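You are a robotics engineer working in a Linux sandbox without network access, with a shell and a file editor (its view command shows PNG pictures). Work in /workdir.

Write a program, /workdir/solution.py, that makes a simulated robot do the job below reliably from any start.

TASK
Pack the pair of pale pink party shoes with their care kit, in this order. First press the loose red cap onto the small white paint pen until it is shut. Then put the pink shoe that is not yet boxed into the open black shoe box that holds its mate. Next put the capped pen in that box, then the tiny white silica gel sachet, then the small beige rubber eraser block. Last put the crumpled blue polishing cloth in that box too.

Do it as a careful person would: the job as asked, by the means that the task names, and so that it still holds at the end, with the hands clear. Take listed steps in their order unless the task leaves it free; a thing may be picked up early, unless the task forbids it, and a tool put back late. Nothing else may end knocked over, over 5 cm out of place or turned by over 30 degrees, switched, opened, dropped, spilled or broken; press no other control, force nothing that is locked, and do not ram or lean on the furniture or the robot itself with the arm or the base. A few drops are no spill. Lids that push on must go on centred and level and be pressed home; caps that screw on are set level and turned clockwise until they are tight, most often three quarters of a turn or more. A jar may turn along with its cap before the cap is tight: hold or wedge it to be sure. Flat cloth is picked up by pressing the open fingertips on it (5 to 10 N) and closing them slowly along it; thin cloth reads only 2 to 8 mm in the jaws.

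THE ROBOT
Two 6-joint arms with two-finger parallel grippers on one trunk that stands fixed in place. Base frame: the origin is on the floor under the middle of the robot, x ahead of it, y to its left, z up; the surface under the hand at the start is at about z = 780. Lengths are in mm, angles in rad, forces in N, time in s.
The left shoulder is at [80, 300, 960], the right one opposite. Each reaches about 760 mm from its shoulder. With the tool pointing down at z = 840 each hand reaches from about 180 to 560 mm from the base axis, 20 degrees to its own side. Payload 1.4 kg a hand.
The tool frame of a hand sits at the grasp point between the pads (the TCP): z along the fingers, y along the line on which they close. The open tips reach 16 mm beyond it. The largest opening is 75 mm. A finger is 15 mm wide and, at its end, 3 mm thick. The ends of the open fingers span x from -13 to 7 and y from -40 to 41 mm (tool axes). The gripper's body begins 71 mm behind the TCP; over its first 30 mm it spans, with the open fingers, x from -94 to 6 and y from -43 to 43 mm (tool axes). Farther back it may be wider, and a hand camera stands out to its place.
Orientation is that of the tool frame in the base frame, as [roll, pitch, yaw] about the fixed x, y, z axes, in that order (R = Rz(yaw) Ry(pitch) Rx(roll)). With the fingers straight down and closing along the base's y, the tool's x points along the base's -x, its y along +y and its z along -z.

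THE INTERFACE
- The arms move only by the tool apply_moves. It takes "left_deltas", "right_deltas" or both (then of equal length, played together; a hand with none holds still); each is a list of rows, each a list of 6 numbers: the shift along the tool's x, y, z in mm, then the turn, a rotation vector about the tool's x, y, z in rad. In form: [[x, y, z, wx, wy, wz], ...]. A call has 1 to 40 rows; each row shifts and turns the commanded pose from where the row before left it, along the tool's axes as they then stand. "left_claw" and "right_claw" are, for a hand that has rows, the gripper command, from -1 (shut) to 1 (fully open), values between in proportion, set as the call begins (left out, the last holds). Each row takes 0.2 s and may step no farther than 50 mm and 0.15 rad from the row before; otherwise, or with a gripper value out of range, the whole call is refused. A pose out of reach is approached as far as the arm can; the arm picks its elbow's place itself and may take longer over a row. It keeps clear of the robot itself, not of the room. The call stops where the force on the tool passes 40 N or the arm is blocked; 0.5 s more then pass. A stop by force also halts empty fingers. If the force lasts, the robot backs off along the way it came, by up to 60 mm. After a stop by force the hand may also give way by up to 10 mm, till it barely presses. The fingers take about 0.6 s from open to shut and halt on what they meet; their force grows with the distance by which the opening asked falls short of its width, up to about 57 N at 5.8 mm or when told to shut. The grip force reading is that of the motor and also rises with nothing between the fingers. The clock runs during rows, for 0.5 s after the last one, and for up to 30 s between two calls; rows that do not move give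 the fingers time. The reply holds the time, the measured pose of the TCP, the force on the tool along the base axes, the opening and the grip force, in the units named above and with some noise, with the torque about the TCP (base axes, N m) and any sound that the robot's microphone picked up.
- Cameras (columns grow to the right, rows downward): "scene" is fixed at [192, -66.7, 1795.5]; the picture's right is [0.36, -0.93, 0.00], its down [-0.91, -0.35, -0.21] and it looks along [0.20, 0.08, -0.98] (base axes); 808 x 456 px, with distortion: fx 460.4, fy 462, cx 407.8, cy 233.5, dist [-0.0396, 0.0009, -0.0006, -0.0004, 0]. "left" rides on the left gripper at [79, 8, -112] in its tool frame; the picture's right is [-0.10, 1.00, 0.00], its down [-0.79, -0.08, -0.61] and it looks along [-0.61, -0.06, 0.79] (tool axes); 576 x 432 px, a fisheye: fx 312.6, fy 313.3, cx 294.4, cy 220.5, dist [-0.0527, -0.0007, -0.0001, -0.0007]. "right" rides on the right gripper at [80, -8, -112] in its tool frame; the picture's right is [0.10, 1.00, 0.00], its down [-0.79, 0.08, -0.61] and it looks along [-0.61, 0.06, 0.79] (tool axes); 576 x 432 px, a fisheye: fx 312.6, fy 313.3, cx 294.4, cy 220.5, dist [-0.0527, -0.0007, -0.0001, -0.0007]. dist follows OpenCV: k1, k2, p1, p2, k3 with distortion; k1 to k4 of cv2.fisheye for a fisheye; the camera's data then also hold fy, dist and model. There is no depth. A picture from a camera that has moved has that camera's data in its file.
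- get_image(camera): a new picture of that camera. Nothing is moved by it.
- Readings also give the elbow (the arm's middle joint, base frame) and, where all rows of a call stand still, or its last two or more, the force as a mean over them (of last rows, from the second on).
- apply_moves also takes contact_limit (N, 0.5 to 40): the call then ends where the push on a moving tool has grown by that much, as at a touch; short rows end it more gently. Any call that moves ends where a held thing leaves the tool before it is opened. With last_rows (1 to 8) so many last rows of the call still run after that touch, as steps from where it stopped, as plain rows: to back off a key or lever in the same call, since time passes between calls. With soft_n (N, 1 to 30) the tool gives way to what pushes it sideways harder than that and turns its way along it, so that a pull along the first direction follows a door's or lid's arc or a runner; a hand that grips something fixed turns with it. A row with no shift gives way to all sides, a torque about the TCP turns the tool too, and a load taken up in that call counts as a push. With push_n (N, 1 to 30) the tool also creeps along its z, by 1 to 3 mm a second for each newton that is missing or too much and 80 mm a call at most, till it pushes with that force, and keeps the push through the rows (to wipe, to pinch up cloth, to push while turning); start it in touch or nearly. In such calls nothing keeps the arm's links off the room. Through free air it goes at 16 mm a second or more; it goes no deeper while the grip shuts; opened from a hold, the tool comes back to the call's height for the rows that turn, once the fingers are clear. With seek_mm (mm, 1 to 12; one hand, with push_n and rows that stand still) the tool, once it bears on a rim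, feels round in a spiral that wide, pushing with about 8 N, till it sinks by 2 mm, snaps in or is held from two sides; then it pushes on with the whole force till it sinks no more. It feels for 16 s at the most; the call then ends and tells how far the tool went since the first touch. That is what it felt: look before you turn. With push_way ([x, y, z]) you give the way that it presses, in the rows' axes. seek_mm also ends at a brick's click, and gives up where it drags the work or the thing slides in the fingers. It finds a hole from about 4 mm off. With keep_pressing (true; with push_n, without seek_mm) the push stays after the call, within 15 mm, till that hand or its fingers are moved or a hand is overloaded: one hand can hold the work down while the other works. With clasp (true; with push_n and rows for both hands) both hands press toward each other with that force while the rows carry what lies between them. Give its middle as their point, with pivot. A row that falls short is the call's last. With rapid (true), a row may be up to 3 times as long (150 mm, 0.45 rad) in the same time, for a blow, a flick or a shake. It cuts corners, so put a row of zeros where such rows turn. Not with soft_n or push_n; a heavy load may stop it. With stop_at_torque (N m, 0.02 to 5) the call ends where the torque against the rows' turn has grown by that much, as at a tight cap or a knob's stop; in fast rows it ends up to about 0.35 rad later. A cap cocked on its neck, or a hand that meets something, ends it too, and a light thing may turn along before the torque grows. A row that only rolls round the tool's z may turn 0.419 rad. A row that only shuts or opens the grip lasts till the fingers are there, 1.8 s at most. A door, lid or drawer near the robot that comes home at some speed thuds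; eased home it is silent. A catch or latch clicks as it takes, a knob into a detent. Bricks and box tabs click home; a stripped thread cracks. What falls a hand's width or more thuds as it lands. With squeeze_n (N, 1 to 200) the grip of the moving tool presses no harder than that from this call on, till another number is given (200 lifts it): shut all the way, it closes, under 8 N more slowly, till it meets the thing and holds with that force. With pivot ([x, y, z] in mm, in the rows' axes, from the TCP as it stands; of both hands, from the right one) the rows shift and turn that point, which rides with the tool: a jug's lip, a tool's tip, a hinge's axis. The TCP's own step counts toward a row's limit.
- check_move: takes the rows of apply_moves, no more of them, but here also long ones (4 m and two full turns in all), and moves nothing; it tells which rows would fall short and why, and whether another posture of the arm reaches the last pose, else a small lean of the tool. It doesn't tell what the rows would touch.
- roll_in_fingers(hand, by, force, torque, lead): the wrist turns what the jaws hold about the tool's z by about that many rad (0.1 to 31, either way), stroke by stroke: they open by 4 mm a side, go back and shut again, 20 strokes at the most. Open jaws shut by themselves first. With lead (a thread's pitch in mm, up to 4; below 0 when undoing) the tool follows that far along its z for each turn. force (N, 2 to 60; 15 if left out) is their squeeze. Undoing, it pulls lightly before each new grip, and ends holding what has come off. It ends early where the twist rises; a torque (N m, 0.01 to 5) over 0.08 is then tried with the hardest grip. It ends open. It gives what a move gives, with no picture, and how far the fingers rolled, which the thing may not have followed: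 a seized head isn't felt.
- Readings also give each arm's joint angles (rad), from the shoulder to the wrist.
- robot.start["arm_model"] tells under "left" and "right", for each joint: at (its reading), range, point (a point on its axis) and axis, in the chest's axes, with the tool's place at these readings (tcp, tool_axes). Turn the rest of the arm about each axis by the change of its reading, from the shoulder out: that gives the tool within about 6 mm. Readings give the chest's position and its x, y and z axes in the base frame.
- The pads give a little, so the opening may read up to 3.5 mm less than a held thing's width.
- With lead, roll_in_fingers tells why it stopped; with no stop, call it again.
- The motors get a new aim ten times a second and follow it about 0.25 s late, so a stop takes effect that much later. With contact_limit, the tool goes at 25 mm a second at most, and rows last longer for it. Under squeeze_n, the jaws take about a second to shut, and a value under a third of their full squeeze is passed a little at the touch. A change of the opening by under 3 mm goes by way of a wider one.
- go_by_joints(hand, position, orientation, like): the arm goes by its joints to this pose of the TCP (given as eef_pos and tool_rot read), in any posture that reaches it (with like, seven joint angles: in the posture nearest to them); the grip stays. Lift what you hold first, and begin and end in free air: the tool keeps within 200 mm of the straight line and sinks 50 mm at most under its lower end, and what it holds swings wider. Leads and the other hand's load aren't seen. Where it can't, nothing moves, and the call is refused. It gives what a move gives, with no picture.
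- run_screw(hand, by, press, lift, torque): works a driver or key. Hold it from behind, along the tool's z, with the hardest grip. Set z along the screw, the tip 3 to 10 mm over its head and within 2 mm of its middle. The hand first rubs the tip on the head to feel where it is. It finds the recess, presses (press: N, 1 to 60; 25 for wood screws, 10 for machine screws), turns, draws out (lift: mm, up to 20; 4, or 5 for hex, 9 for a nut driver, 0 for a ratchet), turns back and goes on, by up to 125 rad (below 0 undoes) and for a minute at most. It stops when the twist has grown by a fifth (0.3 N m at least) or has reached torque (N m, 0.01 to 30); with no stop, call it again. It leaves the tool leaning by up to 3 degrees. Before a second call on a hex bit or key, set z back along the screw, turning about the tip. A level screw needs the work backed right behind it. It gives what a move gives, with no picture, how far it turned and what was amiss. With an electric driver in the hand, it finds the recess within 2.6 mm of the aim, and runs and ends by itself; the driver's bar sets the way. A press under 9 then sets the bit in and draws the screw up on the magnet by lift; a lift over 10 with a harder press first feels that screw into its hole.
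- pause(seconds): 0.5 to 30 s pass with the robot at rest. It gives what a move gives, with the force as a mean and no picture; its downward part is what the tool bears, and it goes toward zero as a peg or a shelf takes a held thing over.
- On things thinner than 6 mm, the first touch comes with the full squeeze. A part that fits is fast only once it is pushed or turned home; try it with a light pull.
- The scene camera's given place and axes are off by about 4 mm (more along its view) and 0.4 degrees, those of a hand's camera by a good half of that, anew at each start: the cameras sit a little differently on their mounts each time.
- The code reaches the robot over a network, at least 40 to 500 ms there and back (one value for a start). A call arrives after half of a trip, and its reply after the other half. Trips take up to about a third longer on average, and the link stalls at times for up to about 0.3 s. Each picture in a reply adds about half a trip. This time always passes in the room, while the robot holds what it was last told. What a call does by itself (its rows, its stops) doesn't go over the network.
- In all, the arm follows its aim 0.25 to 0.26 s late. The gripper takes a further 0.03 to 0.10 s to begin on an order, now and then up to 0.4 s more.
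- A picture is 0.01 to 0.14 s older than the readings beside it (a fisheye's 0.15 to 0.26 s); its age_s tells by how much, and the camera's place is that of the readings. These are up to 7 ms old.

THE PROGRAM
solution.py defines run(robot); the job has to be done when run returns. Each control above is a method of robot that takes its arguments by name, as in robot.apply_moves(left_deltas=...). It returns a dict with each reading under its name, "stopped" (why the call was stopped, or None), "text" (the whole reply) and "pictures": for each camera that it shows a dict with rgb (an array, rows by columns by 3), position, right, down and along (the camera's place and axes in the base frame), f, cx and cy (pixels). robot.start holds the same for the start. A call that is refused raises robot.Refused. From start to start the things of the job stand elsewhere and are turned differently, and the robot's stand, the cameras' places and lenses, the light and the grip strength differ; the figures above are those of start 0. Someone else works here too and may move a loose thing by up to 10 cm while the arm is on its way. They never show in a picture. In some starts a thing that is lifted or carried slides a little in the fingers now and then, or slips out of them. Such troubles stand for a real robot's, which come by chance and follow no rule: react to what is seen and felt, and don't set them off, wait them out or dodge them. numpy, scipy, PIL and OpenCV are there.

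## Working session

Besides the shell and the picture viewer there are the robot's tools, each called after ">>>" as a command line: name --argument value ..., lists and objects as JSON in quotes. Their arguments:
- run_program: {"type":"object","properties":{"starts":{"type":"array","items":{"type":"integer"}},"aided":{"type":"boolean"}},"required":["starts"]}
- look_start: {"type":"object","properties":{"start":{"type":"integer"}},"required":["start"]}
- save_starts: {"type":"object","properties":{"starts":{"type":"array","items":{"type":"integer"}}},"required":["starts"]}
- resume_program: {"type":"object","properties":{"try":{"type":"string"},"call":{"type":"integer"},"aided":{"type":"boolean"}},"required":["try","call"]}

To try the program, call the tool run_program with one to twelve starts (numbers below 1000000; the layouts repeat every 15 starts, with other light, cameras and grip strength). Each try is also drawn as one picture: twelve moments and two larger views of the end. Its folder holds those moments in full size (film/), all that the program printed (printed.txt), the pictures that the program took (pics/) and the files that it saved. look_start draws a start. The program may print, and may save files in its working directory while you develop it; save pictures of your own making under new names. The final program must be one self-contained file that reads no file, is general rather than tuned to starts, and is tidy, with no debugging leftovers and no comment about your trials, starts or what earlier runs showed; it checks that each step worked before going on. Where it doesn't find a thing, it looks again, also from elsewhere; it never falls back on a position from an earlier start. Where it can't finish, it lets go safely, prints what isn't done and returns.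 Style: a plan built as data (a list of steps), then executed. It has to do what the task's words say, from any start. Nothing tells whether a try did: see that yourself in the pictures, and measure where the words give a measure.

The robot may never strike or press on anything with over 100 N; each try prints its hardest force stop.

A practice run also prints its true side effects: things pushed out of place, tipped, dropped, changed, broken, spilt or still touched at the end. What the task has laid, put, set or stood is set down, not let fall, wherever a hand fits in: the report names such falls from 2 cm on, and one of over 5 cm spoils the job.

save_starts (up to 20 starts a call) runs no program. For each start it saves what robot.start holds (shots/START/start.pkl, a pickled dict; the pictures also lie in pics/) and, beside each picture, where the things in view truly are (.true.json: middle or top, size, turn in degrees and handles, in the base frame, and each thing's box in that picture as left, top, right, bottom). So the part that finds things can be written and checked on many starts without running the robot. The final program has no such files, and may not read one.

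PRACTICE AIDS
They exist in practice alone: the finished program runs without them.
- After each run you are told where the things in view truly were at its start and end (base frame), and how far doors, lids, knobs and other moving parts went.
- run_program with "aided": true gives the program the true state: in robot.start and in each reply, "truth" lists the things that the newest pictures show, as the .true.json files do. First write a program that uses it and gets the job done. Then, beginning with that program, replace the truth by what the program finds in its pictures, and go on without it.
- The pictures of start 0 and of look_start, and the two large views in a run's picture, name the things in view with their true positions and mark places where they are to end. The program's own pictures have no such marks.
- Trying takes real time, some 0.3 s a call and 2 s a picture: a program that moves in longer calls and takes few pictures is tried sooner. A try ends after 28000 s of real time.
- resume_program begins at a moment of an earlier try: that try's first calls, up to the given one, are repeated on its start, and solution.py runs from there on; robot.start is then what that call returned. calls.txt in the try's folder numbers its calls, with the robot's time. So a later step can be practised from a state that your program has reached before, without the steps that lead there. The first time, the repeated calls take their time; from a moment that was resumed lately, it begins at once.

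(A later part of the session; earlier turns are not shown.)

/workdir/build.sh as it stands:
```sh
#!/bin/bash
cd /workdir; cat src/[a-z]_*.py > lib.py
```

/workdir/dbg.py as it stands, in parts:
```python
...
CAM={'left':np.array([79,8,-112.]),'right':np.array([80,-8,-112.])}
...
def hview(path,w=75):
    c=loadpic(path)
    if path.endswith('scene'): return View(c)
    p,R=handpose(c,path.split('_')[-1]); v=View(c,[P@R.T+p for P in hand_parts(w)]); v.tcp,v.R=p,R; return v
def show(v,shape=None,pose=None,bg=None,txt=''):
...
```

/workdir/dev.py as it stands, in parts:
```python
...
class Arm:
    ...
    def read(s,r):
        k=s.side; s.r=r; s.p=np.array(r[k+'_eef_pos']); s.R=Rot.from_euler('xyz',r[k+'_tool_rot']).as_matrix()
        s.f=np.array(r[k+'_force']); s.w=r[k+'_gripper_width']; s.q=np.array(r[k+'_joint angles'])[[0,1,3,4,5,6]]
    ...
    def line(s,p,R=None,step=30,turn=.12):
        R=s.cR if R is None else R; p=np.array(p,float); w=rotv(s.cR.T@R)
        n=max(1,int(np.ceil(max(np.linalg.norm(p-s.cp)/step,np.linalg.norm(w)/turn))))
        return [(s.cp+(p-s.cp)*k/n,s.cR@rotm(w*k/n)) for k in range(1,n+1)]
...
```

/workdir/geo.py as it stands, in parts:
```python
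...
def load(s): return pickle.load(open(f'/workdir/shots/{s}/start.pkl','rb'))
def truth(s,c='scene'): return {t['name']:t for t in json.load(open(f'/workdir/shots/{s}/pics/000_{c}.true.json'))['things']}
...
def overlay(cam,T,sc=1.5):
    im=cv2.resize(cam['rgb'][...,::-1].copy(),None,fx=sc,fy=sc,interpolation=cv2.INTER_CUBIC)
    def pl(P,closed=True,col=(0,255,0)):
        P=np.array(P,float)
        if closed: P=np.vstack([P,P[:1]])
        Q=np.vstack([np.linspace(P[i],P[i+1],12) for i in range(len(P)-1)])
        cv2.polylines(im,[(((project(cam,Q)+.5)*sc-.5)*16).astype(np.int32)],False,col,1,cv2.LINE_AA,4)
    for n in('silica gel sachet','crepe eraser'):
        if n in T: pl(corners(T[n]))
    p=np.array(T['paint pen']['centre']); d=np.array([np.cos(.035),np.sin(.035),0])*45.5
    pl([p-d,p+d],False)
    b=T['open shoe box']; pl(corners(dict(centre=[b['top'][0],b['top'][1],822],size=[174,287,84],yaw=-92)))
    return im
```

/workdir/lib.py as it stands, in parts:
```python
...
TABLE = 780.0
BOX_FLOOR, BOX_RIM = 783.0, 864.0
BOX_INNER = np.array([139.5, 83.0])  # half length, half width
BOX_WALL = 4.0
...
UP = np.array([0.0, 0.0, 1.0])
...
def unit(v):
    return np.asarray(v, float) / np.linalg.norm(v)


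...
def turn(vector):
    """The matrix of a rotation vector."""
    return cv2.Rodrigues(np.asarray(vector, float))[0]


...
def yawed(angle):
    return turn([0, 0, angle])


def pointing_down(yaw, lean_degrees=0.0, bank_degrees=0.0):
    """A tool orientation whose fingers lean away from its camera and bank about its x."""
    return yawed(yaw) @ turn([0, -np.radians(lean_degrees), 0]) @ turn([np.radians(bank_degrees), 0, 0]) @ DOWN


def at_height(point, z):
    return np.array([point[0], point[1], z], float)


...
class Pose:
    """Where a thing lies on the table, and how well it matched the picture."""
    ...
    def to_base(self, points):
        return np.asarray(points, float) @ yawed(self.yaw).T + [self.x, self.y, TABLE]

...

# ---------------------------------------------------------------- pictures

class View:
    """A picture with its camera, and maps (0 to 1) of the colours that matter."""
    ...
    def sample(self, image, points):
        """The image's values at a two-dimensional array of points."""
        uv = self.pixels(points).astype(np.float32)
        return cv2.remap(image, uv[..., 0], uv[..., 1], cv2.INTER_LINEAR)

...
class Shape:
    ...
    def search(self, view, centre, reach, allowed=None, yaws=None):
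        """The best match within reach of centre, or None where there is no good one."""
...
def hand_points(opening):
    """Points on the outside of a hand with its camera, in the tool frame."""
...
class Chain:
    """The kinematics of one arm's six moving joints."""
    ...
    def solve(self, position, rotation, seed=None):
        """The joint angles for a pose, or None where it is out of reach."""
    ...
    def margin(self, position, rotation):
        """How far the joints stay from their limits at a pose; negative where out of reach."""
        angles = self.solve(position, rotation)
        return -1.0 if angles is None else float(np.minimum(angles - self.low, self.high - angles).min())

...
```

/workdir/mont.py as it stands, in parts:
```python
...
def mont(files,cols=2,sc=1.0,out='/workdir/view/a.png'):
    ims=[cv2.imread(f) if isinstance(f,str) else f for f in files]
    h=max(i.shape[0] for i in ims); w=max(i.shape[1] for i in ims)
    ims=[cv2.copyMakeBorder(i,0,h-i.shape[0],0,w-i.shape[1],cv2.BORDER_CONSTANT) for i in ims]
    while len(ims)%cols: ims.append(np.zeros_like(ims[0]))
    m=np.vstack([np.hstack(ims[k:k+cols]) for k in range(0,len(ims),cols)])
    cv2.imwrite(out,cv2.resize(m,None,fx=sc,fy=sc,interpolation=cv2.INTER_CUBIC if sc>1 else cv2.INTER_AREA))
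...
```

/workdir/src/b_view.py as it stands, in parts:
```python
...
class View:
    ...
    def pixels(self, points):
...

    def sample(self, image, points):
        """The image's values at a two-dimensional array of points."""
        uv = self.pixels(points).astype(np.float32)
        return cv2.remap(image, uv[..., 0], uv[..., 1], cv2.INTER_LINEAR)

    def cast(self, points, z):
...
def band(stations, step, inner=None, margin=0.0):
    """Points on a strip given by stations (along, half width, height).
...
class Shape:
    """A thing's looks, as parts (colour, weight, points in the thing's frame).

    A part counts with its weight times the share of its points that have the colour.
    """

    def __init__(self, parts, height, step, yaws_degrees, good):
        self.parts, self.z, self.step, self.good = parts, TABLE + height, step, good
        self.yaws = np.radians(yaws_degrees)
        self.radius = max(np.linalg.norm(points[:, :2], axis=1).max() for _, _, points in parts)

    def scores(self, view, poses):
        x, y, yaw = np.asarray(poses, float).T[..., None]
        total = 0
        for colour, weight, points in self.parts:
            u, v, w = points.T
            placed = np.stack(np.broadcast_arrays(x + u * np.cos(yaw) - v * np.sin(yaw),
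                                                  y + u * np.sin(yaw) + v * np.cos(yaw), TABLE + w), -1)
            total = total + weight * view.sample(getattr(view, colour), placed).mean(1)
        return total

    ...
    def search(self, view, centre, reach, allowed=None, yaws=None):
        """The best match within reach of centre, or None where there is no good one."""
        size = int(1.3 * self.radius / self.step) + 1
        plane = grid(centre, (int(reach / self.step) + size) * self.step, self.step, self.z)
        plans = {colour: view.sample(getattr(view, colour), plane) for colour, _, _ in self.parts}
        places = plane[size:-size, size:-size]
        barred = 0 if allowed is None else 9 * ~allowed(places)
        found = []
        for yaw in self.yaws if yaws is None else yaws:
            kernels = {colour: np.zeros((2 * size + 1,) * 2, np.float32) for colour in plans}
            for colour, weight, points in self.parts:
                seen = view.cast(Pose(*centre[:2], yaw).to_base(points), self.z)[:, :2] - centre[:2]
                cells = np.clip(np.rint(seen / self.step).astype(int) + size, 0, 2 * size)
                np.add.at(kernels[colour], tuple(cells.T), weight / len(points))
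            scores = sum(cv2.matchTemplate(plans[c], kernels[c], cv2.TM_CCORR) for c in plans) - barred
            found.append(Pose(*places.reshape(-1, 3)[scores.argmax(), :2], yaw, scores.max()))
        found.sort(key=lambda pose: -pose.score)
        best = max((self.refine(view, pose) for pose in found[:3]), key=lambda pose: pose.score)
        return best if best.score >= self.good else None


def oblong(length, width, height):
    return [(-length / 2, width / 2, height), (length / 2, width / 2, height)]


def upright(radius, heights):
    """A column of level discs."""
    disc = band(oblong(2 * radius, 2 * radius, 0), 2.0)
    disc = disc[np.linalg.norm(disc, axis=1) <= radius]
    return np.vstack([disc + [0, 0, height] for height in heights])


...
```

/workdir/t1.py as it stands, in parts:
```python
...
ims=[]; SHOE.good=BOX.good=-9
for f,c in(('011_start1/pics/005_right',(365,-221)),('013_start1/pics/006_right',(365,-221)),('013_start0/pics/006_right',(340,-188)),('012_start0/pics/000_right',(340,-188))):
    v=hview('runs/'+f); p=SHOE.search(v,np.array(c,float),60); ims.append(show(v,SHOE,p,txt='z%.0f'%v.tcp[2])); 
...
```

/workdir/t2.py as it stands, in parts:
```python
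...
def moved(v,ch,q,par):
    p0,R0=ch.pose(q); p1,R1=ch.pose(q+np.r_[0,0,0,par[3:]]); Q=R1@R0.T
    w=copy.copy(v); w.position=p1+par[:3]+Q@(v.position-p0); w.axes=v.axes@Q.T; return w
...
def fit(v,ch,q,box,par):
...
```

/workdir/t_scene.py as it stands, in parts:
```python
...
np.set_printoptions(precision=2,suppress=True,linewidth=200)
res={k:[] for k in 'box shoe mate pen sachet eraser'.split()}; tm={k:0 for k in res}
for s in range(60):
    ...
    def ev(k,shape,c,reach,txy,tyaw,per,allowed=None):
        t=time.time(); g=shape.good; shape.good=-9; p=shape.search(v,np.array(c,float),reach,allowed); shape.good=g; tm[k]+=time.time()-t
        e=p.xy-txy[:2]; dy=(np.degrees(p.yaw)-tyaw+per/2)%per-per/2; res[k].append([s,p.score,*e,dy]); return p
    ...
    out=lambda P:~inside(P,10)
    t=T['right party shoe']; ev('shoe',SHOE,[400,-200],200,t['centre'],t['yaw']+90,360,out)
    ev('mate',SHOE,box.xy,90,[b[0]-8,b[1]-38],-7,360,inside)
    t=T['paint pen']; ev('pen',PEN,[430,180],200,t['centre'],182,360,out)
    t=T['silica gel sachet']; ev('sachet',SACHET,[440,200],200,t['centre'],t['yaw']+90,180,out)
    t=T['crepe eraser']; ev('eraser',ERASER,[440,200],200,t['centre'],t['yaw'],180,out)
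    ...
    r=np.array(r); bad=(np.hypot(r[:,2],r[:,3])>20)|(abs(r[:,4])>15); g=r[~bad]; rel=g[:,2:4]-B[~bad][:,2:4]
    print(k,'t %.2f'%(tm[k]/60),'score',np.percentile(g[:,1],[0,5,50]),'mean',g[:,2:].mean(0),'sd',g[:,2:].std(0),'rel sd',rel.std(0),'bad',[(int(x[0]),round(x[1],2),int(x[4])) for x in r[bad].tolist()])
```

View /workdir/view/a.png

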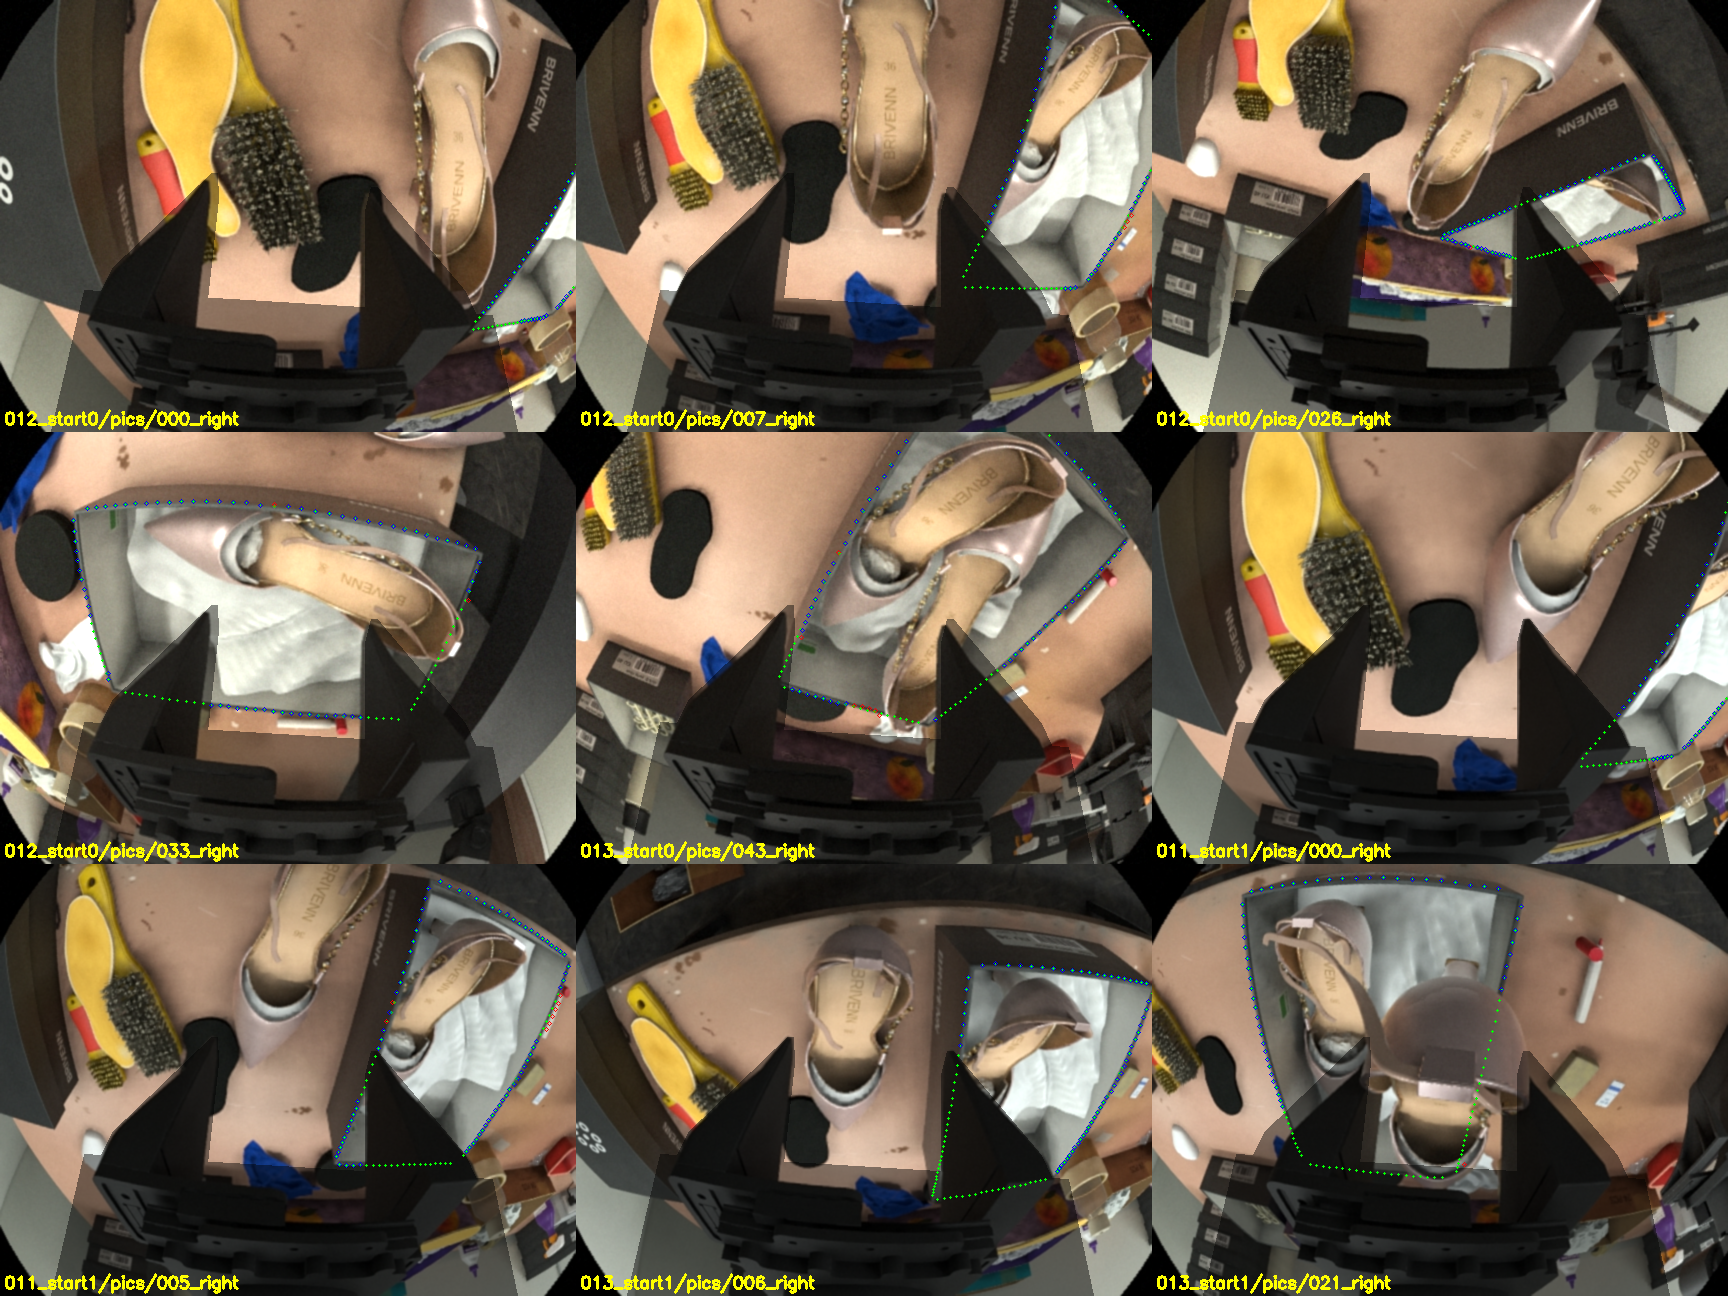

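```bash
cd /workdir; cat > t3.py <<'EOF'
exec(open('t2.py').read().split('ims=[]')[0])
from geo import truth
res=.5; us=np.arange(-140,140,res); vs=np.arange(55,-55,-res); U,V=np.meshgrid(us,vs)
st=np.array(INSOLE+VAMP); Z=np.interp(U,st[:,0],st[:,2]); G=np.dstack([U,V,Z])
def gr(im,txt):
    im=np.ascontiguousarray(np.clip(im,0,255).astype(np.uint8))
    for u in range(-120,121,20): x=int((u-us[0])/res); cv2.line(im,(x,0),(x,6),(0,255,0)); cv2.putText(im,str(u),(x-10,16),0,.33,(0,255,255),1)
    for S in(INSOLE,VAMP):
        S=np.array(S); P=np.vstack([S[:,:2],S[::-1,:2]*[1,-1]]); cv2.polylines(im,[np.c_[(P[:,0]-us[0])/res,(vs[0]-P[:,1])/res].astype(np.int32)],True,(0,255,0))
    cv2.putText(im,txt,(4,im.shape[0]-5),0,.45,(0,255,255),1); return im
ims=[]
for s,f,par in((1,'011_start1/pics/005_right',None),(1,'013_start1/pics/006_right',None),(1,'011_start1/pics/011_right',[-12,-6,0,-.054,-.045,-.017]),(0,'012_start0/pics/007_right',[-3,0,0,-.008,-.024,-.005]),(0,'012_start0/pics/026_right',None),(0,'013_start0/pics/006_right',[-3,0,0,-.008,-.024,-.005])):
    stt=load(s); ch=Chain(stt,'right'); v=hview('runs/'+f); q=ch.solve(v.tcp,v.R); T=truth(s); b=T['open shoe box']['top']; t=T['right party shoe']
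    par=fit(v,ch,q,Pose(b[0],b[1],np.radians(-1.7)),np.zeros(6))[0] if par is None else np.array(par)
    w=moved(v,ch,q,par); ims.append(gr(w.sample(v.rgb[...,::-1].copy(),Pose(*t['centre'][:2],np.radians(t['yaw']+90)).to_base(G))*1.2,f))
acc={}
for s in range(60):
    v=View(load(s)['pictures']['scene']); T=truth(s); b=T['open shoe box']['top']; t=T['right party shoe']
    box=BOX.search(v,np.array(b[:2]),30); off=box.xy-b[:2]
    for k,p in(('fwd' if t['yaw']<0 else 'back',Pose(*(t['centre'][:2]+off),np.radians(t['yaw']+90))),('mate',Pose(b[0]-8+off[0],b[1]-38+off[1],np.radians(-7.3)))):
        P=p.to_base(G+[0,0,4*(k=='mate')]); acc.setdefault(k,[]).append(np.dstack([v.sample(v.pink,P),v.sample(v.tan,P),v.sample(v.tan,P)])*255)
for k in acc: ims.append(gr(np.mean(acc[k],0),k))
mont(ims,3,1.1)
EOF
python3 t3.py
```

```text
(no output)
```

View /workdir/view/a.png

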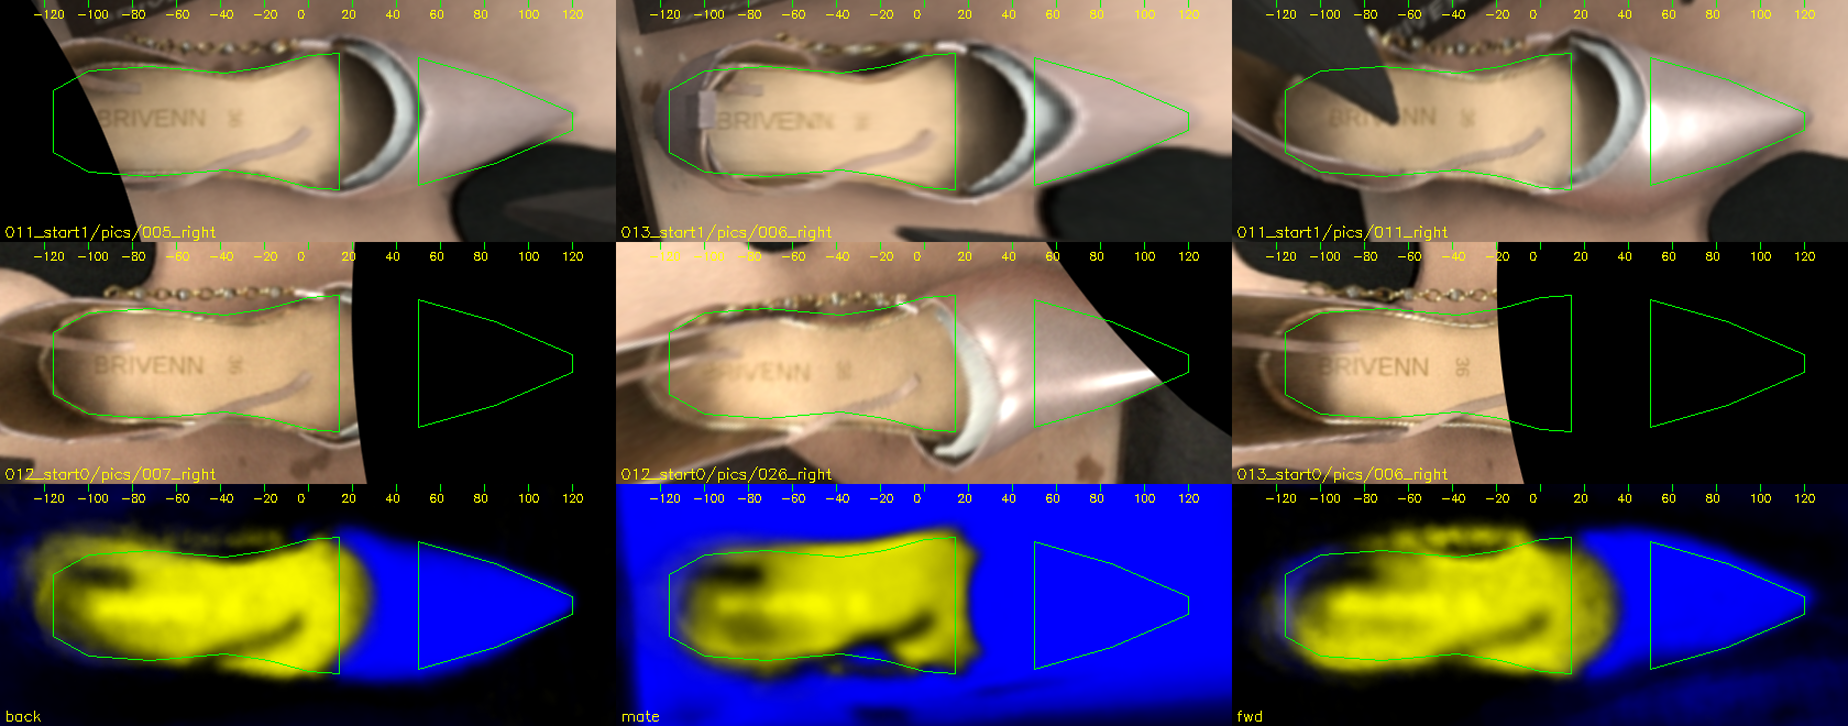

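```bash
cd /workdir; python3 - <<'EOF'
s=open('src/b_view.py').read()
s=s.replace('''            total = total + weight * view.sample(getattr(view, colour), placed).mean(1)
''','''            uv = view.pixels(placed)
            in_sight = np.maximum(view.at(view.clear, uv).mean(1), 0.6)
            total = total + weight * view.at(getattr(view, colour), uv).mean(1) / in_sight
''')
s=s.replace('''    def sample(self, image, points):
        """The image's values at a two-dimensional array of points."""
        uv = self.pixels(points).astype(np.float32)
        return cv2.remap(image, uv[..., 0], uv[..., 1], cv2.INTER_LINEAR)
''','''    @staticmethod
    def at(image, pixels):
        return cv2.remap(image, pixels.astype(np.float32), None, cv2.INTER_LINEAR)

    def sample(self, image, points):
        """The image's values at a two-dimensional array of points."""
        return self.at(image, self.pixels(points))
''')
s=s.replace("A part counts with its weight times the share of its points that have the colour.","A part counts with its weight times the share of its points in sight that have the colour.")
i=s.index('def upright')
s=s[:i]+'''def column(inner, outer, heights):
    """Level rings stacked on one another."""
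    disc = band(oblong(2 * outer, 2 * outer, 0), outer / 4)
    radii = np.linalg.norm(disc, axis=1)
    return np.vstack([disc[(radii >= inner) & (radii <= outer)] + [0, 0, height] for height in heights])


def ahead_of(along, points):
    return points[points[:, 0] > along]


PEN_BODY = [(-45.5, 6.2, 6.2), (24.5, 6.2, 6.2)]
PEN_NECK = [(24.5, 3.5, 6.2), (39, 3.5, 6.2)]
PEN_NIB = [(39, 1.3, 6.2), (46, 1.3, 6.2)]
PEN_CAP = [(24.5, 6.9, 6.9), (56.5, 6.9, 6.9)]
INSOLE = [(-110, 17, 62), (-98, 23, 61), (-72, 25, 55), (-38, 22, 37), (-18, 25, 25), (4, 31, 14), (25, 22, 10)]
VAMP = [(42, 32, 28), (85, 20, 20), (122, 3, 12)]
RIM = oblong(*2 * (BOX_INNER + BOX_WALL), BOX_RIM - TABLE)
ALL_ROUND, HALF_ROUND = np.arange(0, 360, 8), np.arange(0, 180, 12)

PEN = Shape([("white", 0.85, band(PEN_BODY, 2)), ("white", 0.12, band(PEN_NECK, 2)),
             ("red", 0.06, band(PEN_NIB, 1)), ("white", -0.9, band(PEN_BODY + PEN_NECK, 2, 0, 7))],
            height=6, step=2, yaws_degrees=ALL_ROUND, good=0.55)
CAPPED_PEN = Shape([("white", 0.6, band(PEN_BODY, 2)), ("red", 0.4, band(PEN_CAP, 2)),
                    ("white", -0.6, band(PEN_BODY + PEN_CAP, 2, 0, 7))],
                   height=6, step=2, yaws_degrees=ALL_ROUND, good=0.6)
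STANDING_CAP = Shape([("red", 1.3, column(0, 7, np.linspace(0, 32, 7))),
                      ("red", -1, column(9, 14, (-6, 4, 16, 28, 38)))],
                     height=16, step=2, yaws_degrees=[0], good=0.5)
LYING_CAP = Shape([("red", 1, band(oblong(32, 14, 7), 2)), ("red", -1, band(oblong(32, 14, 7), 2, 2, 8))],
                  height=7, step=2, yaws_degrees=HALF_ROUND, good=0.5)
SACHET = Shape([("white", 1, band(oblong(46, 23, 3), 2)), ("white", -1.2, band(oblong(46, 23, 3), 2, 0, 8))],
               height=3, step=2, yaws_degrees=HALF_ROUND, good=0.55)
ERASER = Shape([("khaki", 1, band(oblong(56, 40, 12), 3)), ("khaki", -0.9, band(oblong(56, 40, 12), 3, 0, 9))],
               height=12, step=3, yaws_degrees=HALF_ROUND, good=0.55)
SHOE = Shape([("tan", 0.65, band(INSOLE, 4)), ("tan", -0.6, ahead_of(-85, band(INSOLE, 4, 0, 12))),
              ("pink", 0.35, band(VAMP, 4)), ("pink", -0.3, ahead_of(50, band(VAMP, 4, 2, 14))),
              ("tan", -0.3, band(VAMP, 8))],
             height=35, step=5, yaws_degrees=ALL_ROUND, good=0.35)
BOX = Shape([("grey", 1, band(RIM, 4, -12, 0)), ("grey", -0.8, band(RIM, 4, 0, 12)), ("grey", 0.3, band(RIM, 16))],
            height=BOX_RIM - TABLE, step=5, yaws_degrees=np.arange(-40, 41, 4), good=0.6)

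'''
s=s.replace('''        self.radius = max(np.linalg.norm(points[:, :2], axis=1).max() for _, _, points in parts)
''','''        self.radius = max(np.linalg.norm(points - [0, 0, height], axis=1).max() for _, _, points in parts)
''')
s=s.replace('''        size = int(1.3 * self.radius / self.step) + 1
''','''        slant = np.linalg.norm(view.position - at_height(centre, self.z)) / (view.position[2] - self.z)
        size = int(min(slant, 2.5) * self.radius / self.step) + 1
''')
open('src/b_view.py','w').write(s)
t=open('t_scene.py').read()
t=t.replace("pen sachet","pen cap lying sachet").replace("    t=T['silica","    ev('cap',STANDING_CAP,[430,180],200,T['pen cap']['centre'],0,1,out); ev('lying',LYING_CAP,[430,180],200,T['pen cap']['centre'],0,1,out)\n    t=T['silica").replace("[0,5,50]","[0,5,50,100]")
t+="\nprint(np.sort(np.array(res['cap'])[:,1]-np.array(res['lying'])[:,1])[:6])\n"
open('t_scene.py','w').write(t)
EOF
./build.sh; python3 t_scene.py; ls runs/007_start1/pics/*right.png | tr '\n' ' '; grep -A1 '^cap' runs/007_start1/printed.txt | cut -c1-200; cat > t1.py <<'EOF'
from dbg import *; import glob
ims=[]; STANDING_CAP.good=LYING_CAP.good=-9
for f in sorted(glob.glob('runs/007_start1/pics/*right.png'))[1:4]:
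    v=hview(f[:-4],34); p=STANDING_CAP.search(v,np.array([310.,121]),40); print(p,LYING_CAP.search(v,np.array([310.,121]),40),v.tcp)
    u=v.pixels(p.to_base([0,0,16])).astype(int)
    for bg in(None,v.red): ims.append(show(v,STANDING_CAP,p if bg is not None else None,bg)[max(u[1]-60,0):u[1]+60,u[0]-50:u[0]+50])
mont(ims,6,3)
EOF
python3 t1.py
```

```text
runs/007_start1/pics/000_right.png runs/007_start1/pics/027_right.png runs/007_start1/pics/031_right.png runs/007_start1/pics/035_right.png runs/007_start1/pics/039_right.png runs/007_start1/pics/042_right.png runs/007_start1/pics/051_right.png runs/007_start1/pics/056_right.png cap right t 32.9 p [306.2 123.2 897.4] err [-1.1  -0.62 -0.6 ] rot [-0.26  0.18  0.05] dq [ 1.  1. -0.  3.  0. -0.] f [ 0.6  1.  -0.6] w 34.0 0.1
0.9544940514708699 [317.89 112.87 796.  ] (np.float64(0.9620960033316331), array([320.36, 114.71, 791.92])) {'name': 'pen cap', 'centre': [310.0, 121.0, 796.0], 'size': [16.0, 14.0, 32.0], 'yaw': -90.
cap right t 36.6 p [318.8 112.6 845.7] err [ 0.91 -0.27  2.7 ] rot [ 0.2  -0.11 -0.16] dq [-3. -6. -1.  1. -1. -1.] f [1.2 2.2 0.2] w 34.0 0.0
0.9630515389152013 [317.02 116.36 796.  ] (np.float64(0.9724966882970889), array([318.59, 117.94, 793.92])) {'name': 'pen cap', 'centre': [310.0, 121.0, 796.0], 'size': [16.0, 14.0, 32.0], 'yaw': -90.
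Pose(x=np.float64(318.0), y=np.float64(113.0), yaw=np.float64(0.0583156748168161), score=1.0408693552017212) Pose(x=np.float64(325.25), y=np.float64(117.75), yaw=np.float64(0.7285044848478939), score=0.8883109092712402) [306.96 124.05 897.69]
Pose(x=np.float64(317.0), y=np.float64(116.5), yaw=np.float64(-0.2332626992672644), score=1.036961555480957) Pose(x=np.float64(331.0), y=np.float64(130.75), yaw=np.float64(0.8104446519299318), score=0.8770453333854675) [319.2  113.43 845.93]
Pose(x=np.float64(316.25), y=np.float64(117.25), yaw=np.float64(0.2332626992672644), score=0.898703932762146) Pose(x=np.float64(336.25), y=np.float64(137.5), yaw=np.float64(0.7967879574162593), score=0.8545382022857666) [316.62 114.23 806.61]Traceback (most recent call last):
  File "/workdir/t_scene.py", line 18, in <module>
    ev('cap',STANDING_CAP,[430,180],200,T['pen cap']['centre'],0,1,out); ev('lying',LYING_CAP,[430,180],200,T['pen cap']['centre'],0,1,out)
                                        ~^^^^^^^^^^^
KeyError: 'pen cap'
```

View /workdir/view/a.png

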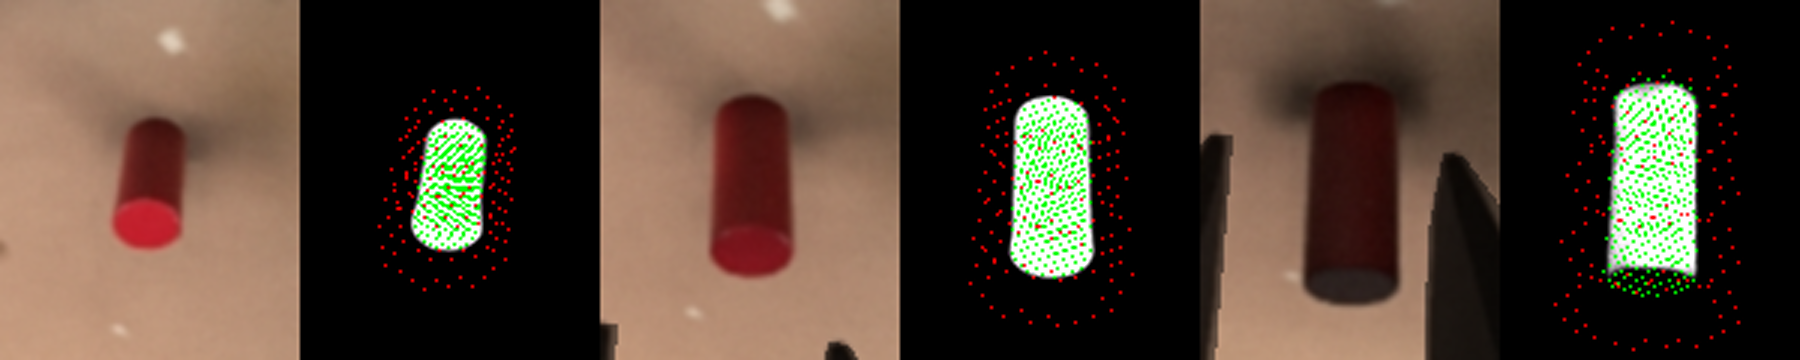

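```bash
cd /workdir; sed -i "s/T\['pen cap'\]\['centre'\]/np.array(T['paint pen']['centre'])-[35,17,0]/g" t_scene.py; python3 t_scene.py; python3 - <<'EOF'
from dbg import *; from geo import load
st=load(1); 
for side,sg in(('left',1),('right',-1)):
    ch=Chain(st,side); print(ch.low,ch.high,ch.rest,ch.points.round())
    break
# largest radial reach by lean and height
for z in(796,830,870,930,960):
    print(z,[(lean,max([r for r in range(300,800,5) if ch.margin(np.array([60.+r,300,z]),pointing_down(0,lean))>.06] or [0])) for lean in(0,10,20,30,40,50)])
EOF
```

```text
box t 0.11 score [0.93 0.97 1.05 1.15] mean [-0.75  1.12  0.36] sd [5.28 4.85 0.3 ] rel sd [0. 0.] bad []
shoe t 0.13 score [0.57 0.59 0.69 0.76] mean [1.06 1.26 1.03] sd [5.65 5.26 1.95] rel sd [3.26 2.18] bad [(59, 0.5, 163)]
mate t 0.13 score [0.39 0.42 0.47 0.53] mean [-1.83  0.92 -9.54] sd [4.64 4.93 5.89] rel sd [4.05 2.98] bad [(2, 0.44, -175), (3, 0.45, -12), (6, 0.43, -144), (7, 0.41, -140), (8, 0.38, -12), (9, 0.46, -147), (10, 0.45, -16), (11, 0.42, -13), (12, 0.45, -7), (13, 0.39, -150), (14, 0.44, -12), (15, 0.42, -146), (17, 0.43, -12), (18, 0.41, -15), (19, 0.43, -10), (21, 0.43, -17), (22, 0.42, -145), (23, 0.46, -15), (24, 0.42, -16), (25, 0.4, -144), (26, 0.47, -143), (28, 0.43, -15), (29, 0.44, -9), (31, 0.4, -12), (32, 0.43, -16), (33, 0.42, -15), (34, 0.46, -12), (35, 0.46, -16), (36, 0.42, -143), (37, 0.41, -143), (38, 0.44, -142), (39, 0.42, -15), (42, 0.42, -12), (43, 0.44, -13), (44, 0.32, -11), (46, 0.42, -140), (48, 0.48, -136), (49, 0.45, -15), (50, 0.47, -15), (51, 0.44, -12), (52, 0.43, -141), (53, 0.42, -14), (55, 0.41, -15), (56, 0.39, -15), (58, 0.43, -148)]
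pen t 0.20 score [0.71 0.72 0.79 0.88] mean [1.39 1.78 0.29] sd [5.39 5.27 0.58] rel sd [1.62 1.38] bad []
cap t 0.02 score [0.77 0.96 1.09 1.18] mean [ 1.29  2.04 -0.04] sd [5.42 5.19 0.31] rel sd [1.54 1.4 ] bad []
lying t 0.04 score [0.27 0.33 0.46 0.76] mean [ 1.46  4.   -0.  ] sd [5.79 5.27 0.32] rel sd [3.48 2.44] bad [(17, 0.46, 0), (31, 0.45, 0)]
sachet t 0.06 score [0.57 0.79 0.88 0.94] mean [0.77 1.77 0.26] sd [5.64 5.7  0.99] rel sd [2.47 1.7 ] bad []
eraser t 0.04 score [0.74 0.78 0.82 0.87] mean [1.11 1.81 0.13] sd [5.63 5.43 1.37] rel sd [1.58 1.5 ] bad []
[0.23 0.28 0.33 0.33 0.35 0.39]
[-2.58 -1.54  0.3  -1.54  0.03 -2.06] [3.02 2.06 3.05 1.54 3.11 2.06] [ 0.01  0.46  1.63  1.05  1.58 -0.01] [[  60.  300.  919.]
 [  80.  300.  960.]
 [ 198.  299. 1196.]
 [ 441.  298. 1126.]
 [ 480.  298. 1052.]
 [ 441.  298. 1016.]]
796 [(0, 485), (10, 525), (20, 570), (30, 610), (40, 650), (50, 690)]
830 [(0, 475), (10, 520), (20, 560), (30, 605), (40, 645), (50, 685)]
870 [(0, 460), (10, 510), (20, 550), (30, 595), (40, 640), (50, 680)]
930 [(0, 420), (10, 480), (20, 530), (30, 575), (40, 620), (50, 665)]
960 [(0, 390), (10, 460), (20, 515), (30, 560), (40, 610), (50, 655)]
```

```bash
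cd /workdir; cat > t4.py <<'EOF'
from dbg import *; from geo import load
from scipy.spatial import cKDTree
st=load(1); CL,CR=Chain(st,'left'),Chain(st,'right')
HP=hand_points(12); rng=np.random.default_rng(0); out=[]
def frames(az,el,sl,sr,th=25):
    a=yawed(np.radians(az))@turn([0,-np.radians(el),0])@[1,0,0]
    fr=lambda sp: turn(a*np.radians(sp))@unit(np.cross(a,UP))
    y=fr(sl); RL=np.c_[a,y,np.cross(a,y)]; y=fr(sr); RR=np.c_[np.cross(y,-a),y,-a]@turn([0,np.radians(-th),0])
    return a,RL,RR
def ev(x,say=False):
    M=x[:3]; a,RL,RR=frames(*x[3:]); pl=M-45*a-10*RL[:,2]; pr=M+28*a-3*RR[:,0]
    PL=HP@RL.T+pl; PR=HP@RR.T+pr; P=np.vstack([PL,PR])
    floor=np.where(P[:,1]>370,985,np.where(P[:,1]<100,925,830)); cl=(P[:,2]-floor).min()
    if cl<0 and not say: return cl-100
    hh=cKDTree(PL[56:]).query(PR[56:]-20*a)[0].min()
    m=min(CL.margin(pl,RL),CR.margin(pr,RR),CR.margin(pr+70*a,RR))
    hits=[]
    for c in(pl+RL@CAM['left'],pr+RR@CAM['right']):
        d=unit(M-c); hits.append(M+d*(M[2]-780)/max(-d[2],.05))
    hits=np.array(hits); bad=np.maximum(abs(hits[:,:2]-[440,200])-[130,150],0).sum()
    ang=abs(x[5]-x[6])
    s=-bad/40+min(m,.35)*20+min(hh,60)/15-abs(ang-90)/15-max(M[2]-900,0)/40
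    if say: print(x.round(),'score %.1f m %.2f hh %.0f cl %.0f'%(s,m,hh,cl),hits[:,:2].round().tolist())
    return s
for x0 in([410,170,950,245,36,30,-65],[336,159,966,274,47,-1,-102],[424,200,900,253,40,28,-85],[350,150,940,270,40,0,-90]):
    x=np.array(x0,float); s=ev(x,True)
    for i in range(500):
        y=x+rng.normal(size=7)*[15,15,10,6,4,6,6]*(1 if i<300 else .4); t=ev(y)
        if t>s: x,s=y,t
    ev(x,True)
EOF
time python3 t4.py
```

```text
[410. 170. 950. 245.  36.  30. -65.] score -58.1 m 0.76 hh 60 cl -16 [[490.0, 74.0], [2563.0, 1058.0]]
[326. 144. 909. 268.  38.  -9. -99.] score 10.8 m 0.54 hh 63 cl 2 [[312.0, 93.0], [551.0, 271.0]]
[ 336.  159.  966.  274.   47.   -1. -102.] score 7.8 m 0.59 hh 57 cl 20 [[354.0, 46.0], [590.0, 299.0]]
[332. 164. 908. 273.  36.  -6. -95.] score 10.7 m 0.63 hh 63 cl 1 [[330.0, 115.0], [574.0, 342.0]]
[424. 200. 900. 253.  40.  28. -85.] score 4.3 m 0.72 hh 55 cl -106 [[483.0, 132.0], [761.0, 320.0]]
[424. 200. 900. 253.  40.  28. -85.] score 4.3 m 0.72 hh 55 cl -106 [[483.0, 132.0], [761.0, 320.0]]
[350. 150. 940. 270.  40.   0. -90.] score 6.5 m 0.63 hh 63 cl 23 [[361.0, 77.0], [683.0, 376.0]]
[ 354.  122.  926.  282.   30.  -16. -106.] score 10.3 m 0.38 hh 63 cl 5 [[330.0, 80.0], [558.0, 317.0]]
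real	0m3.871s
user	0m3.801s
sys	0m0.112s
```

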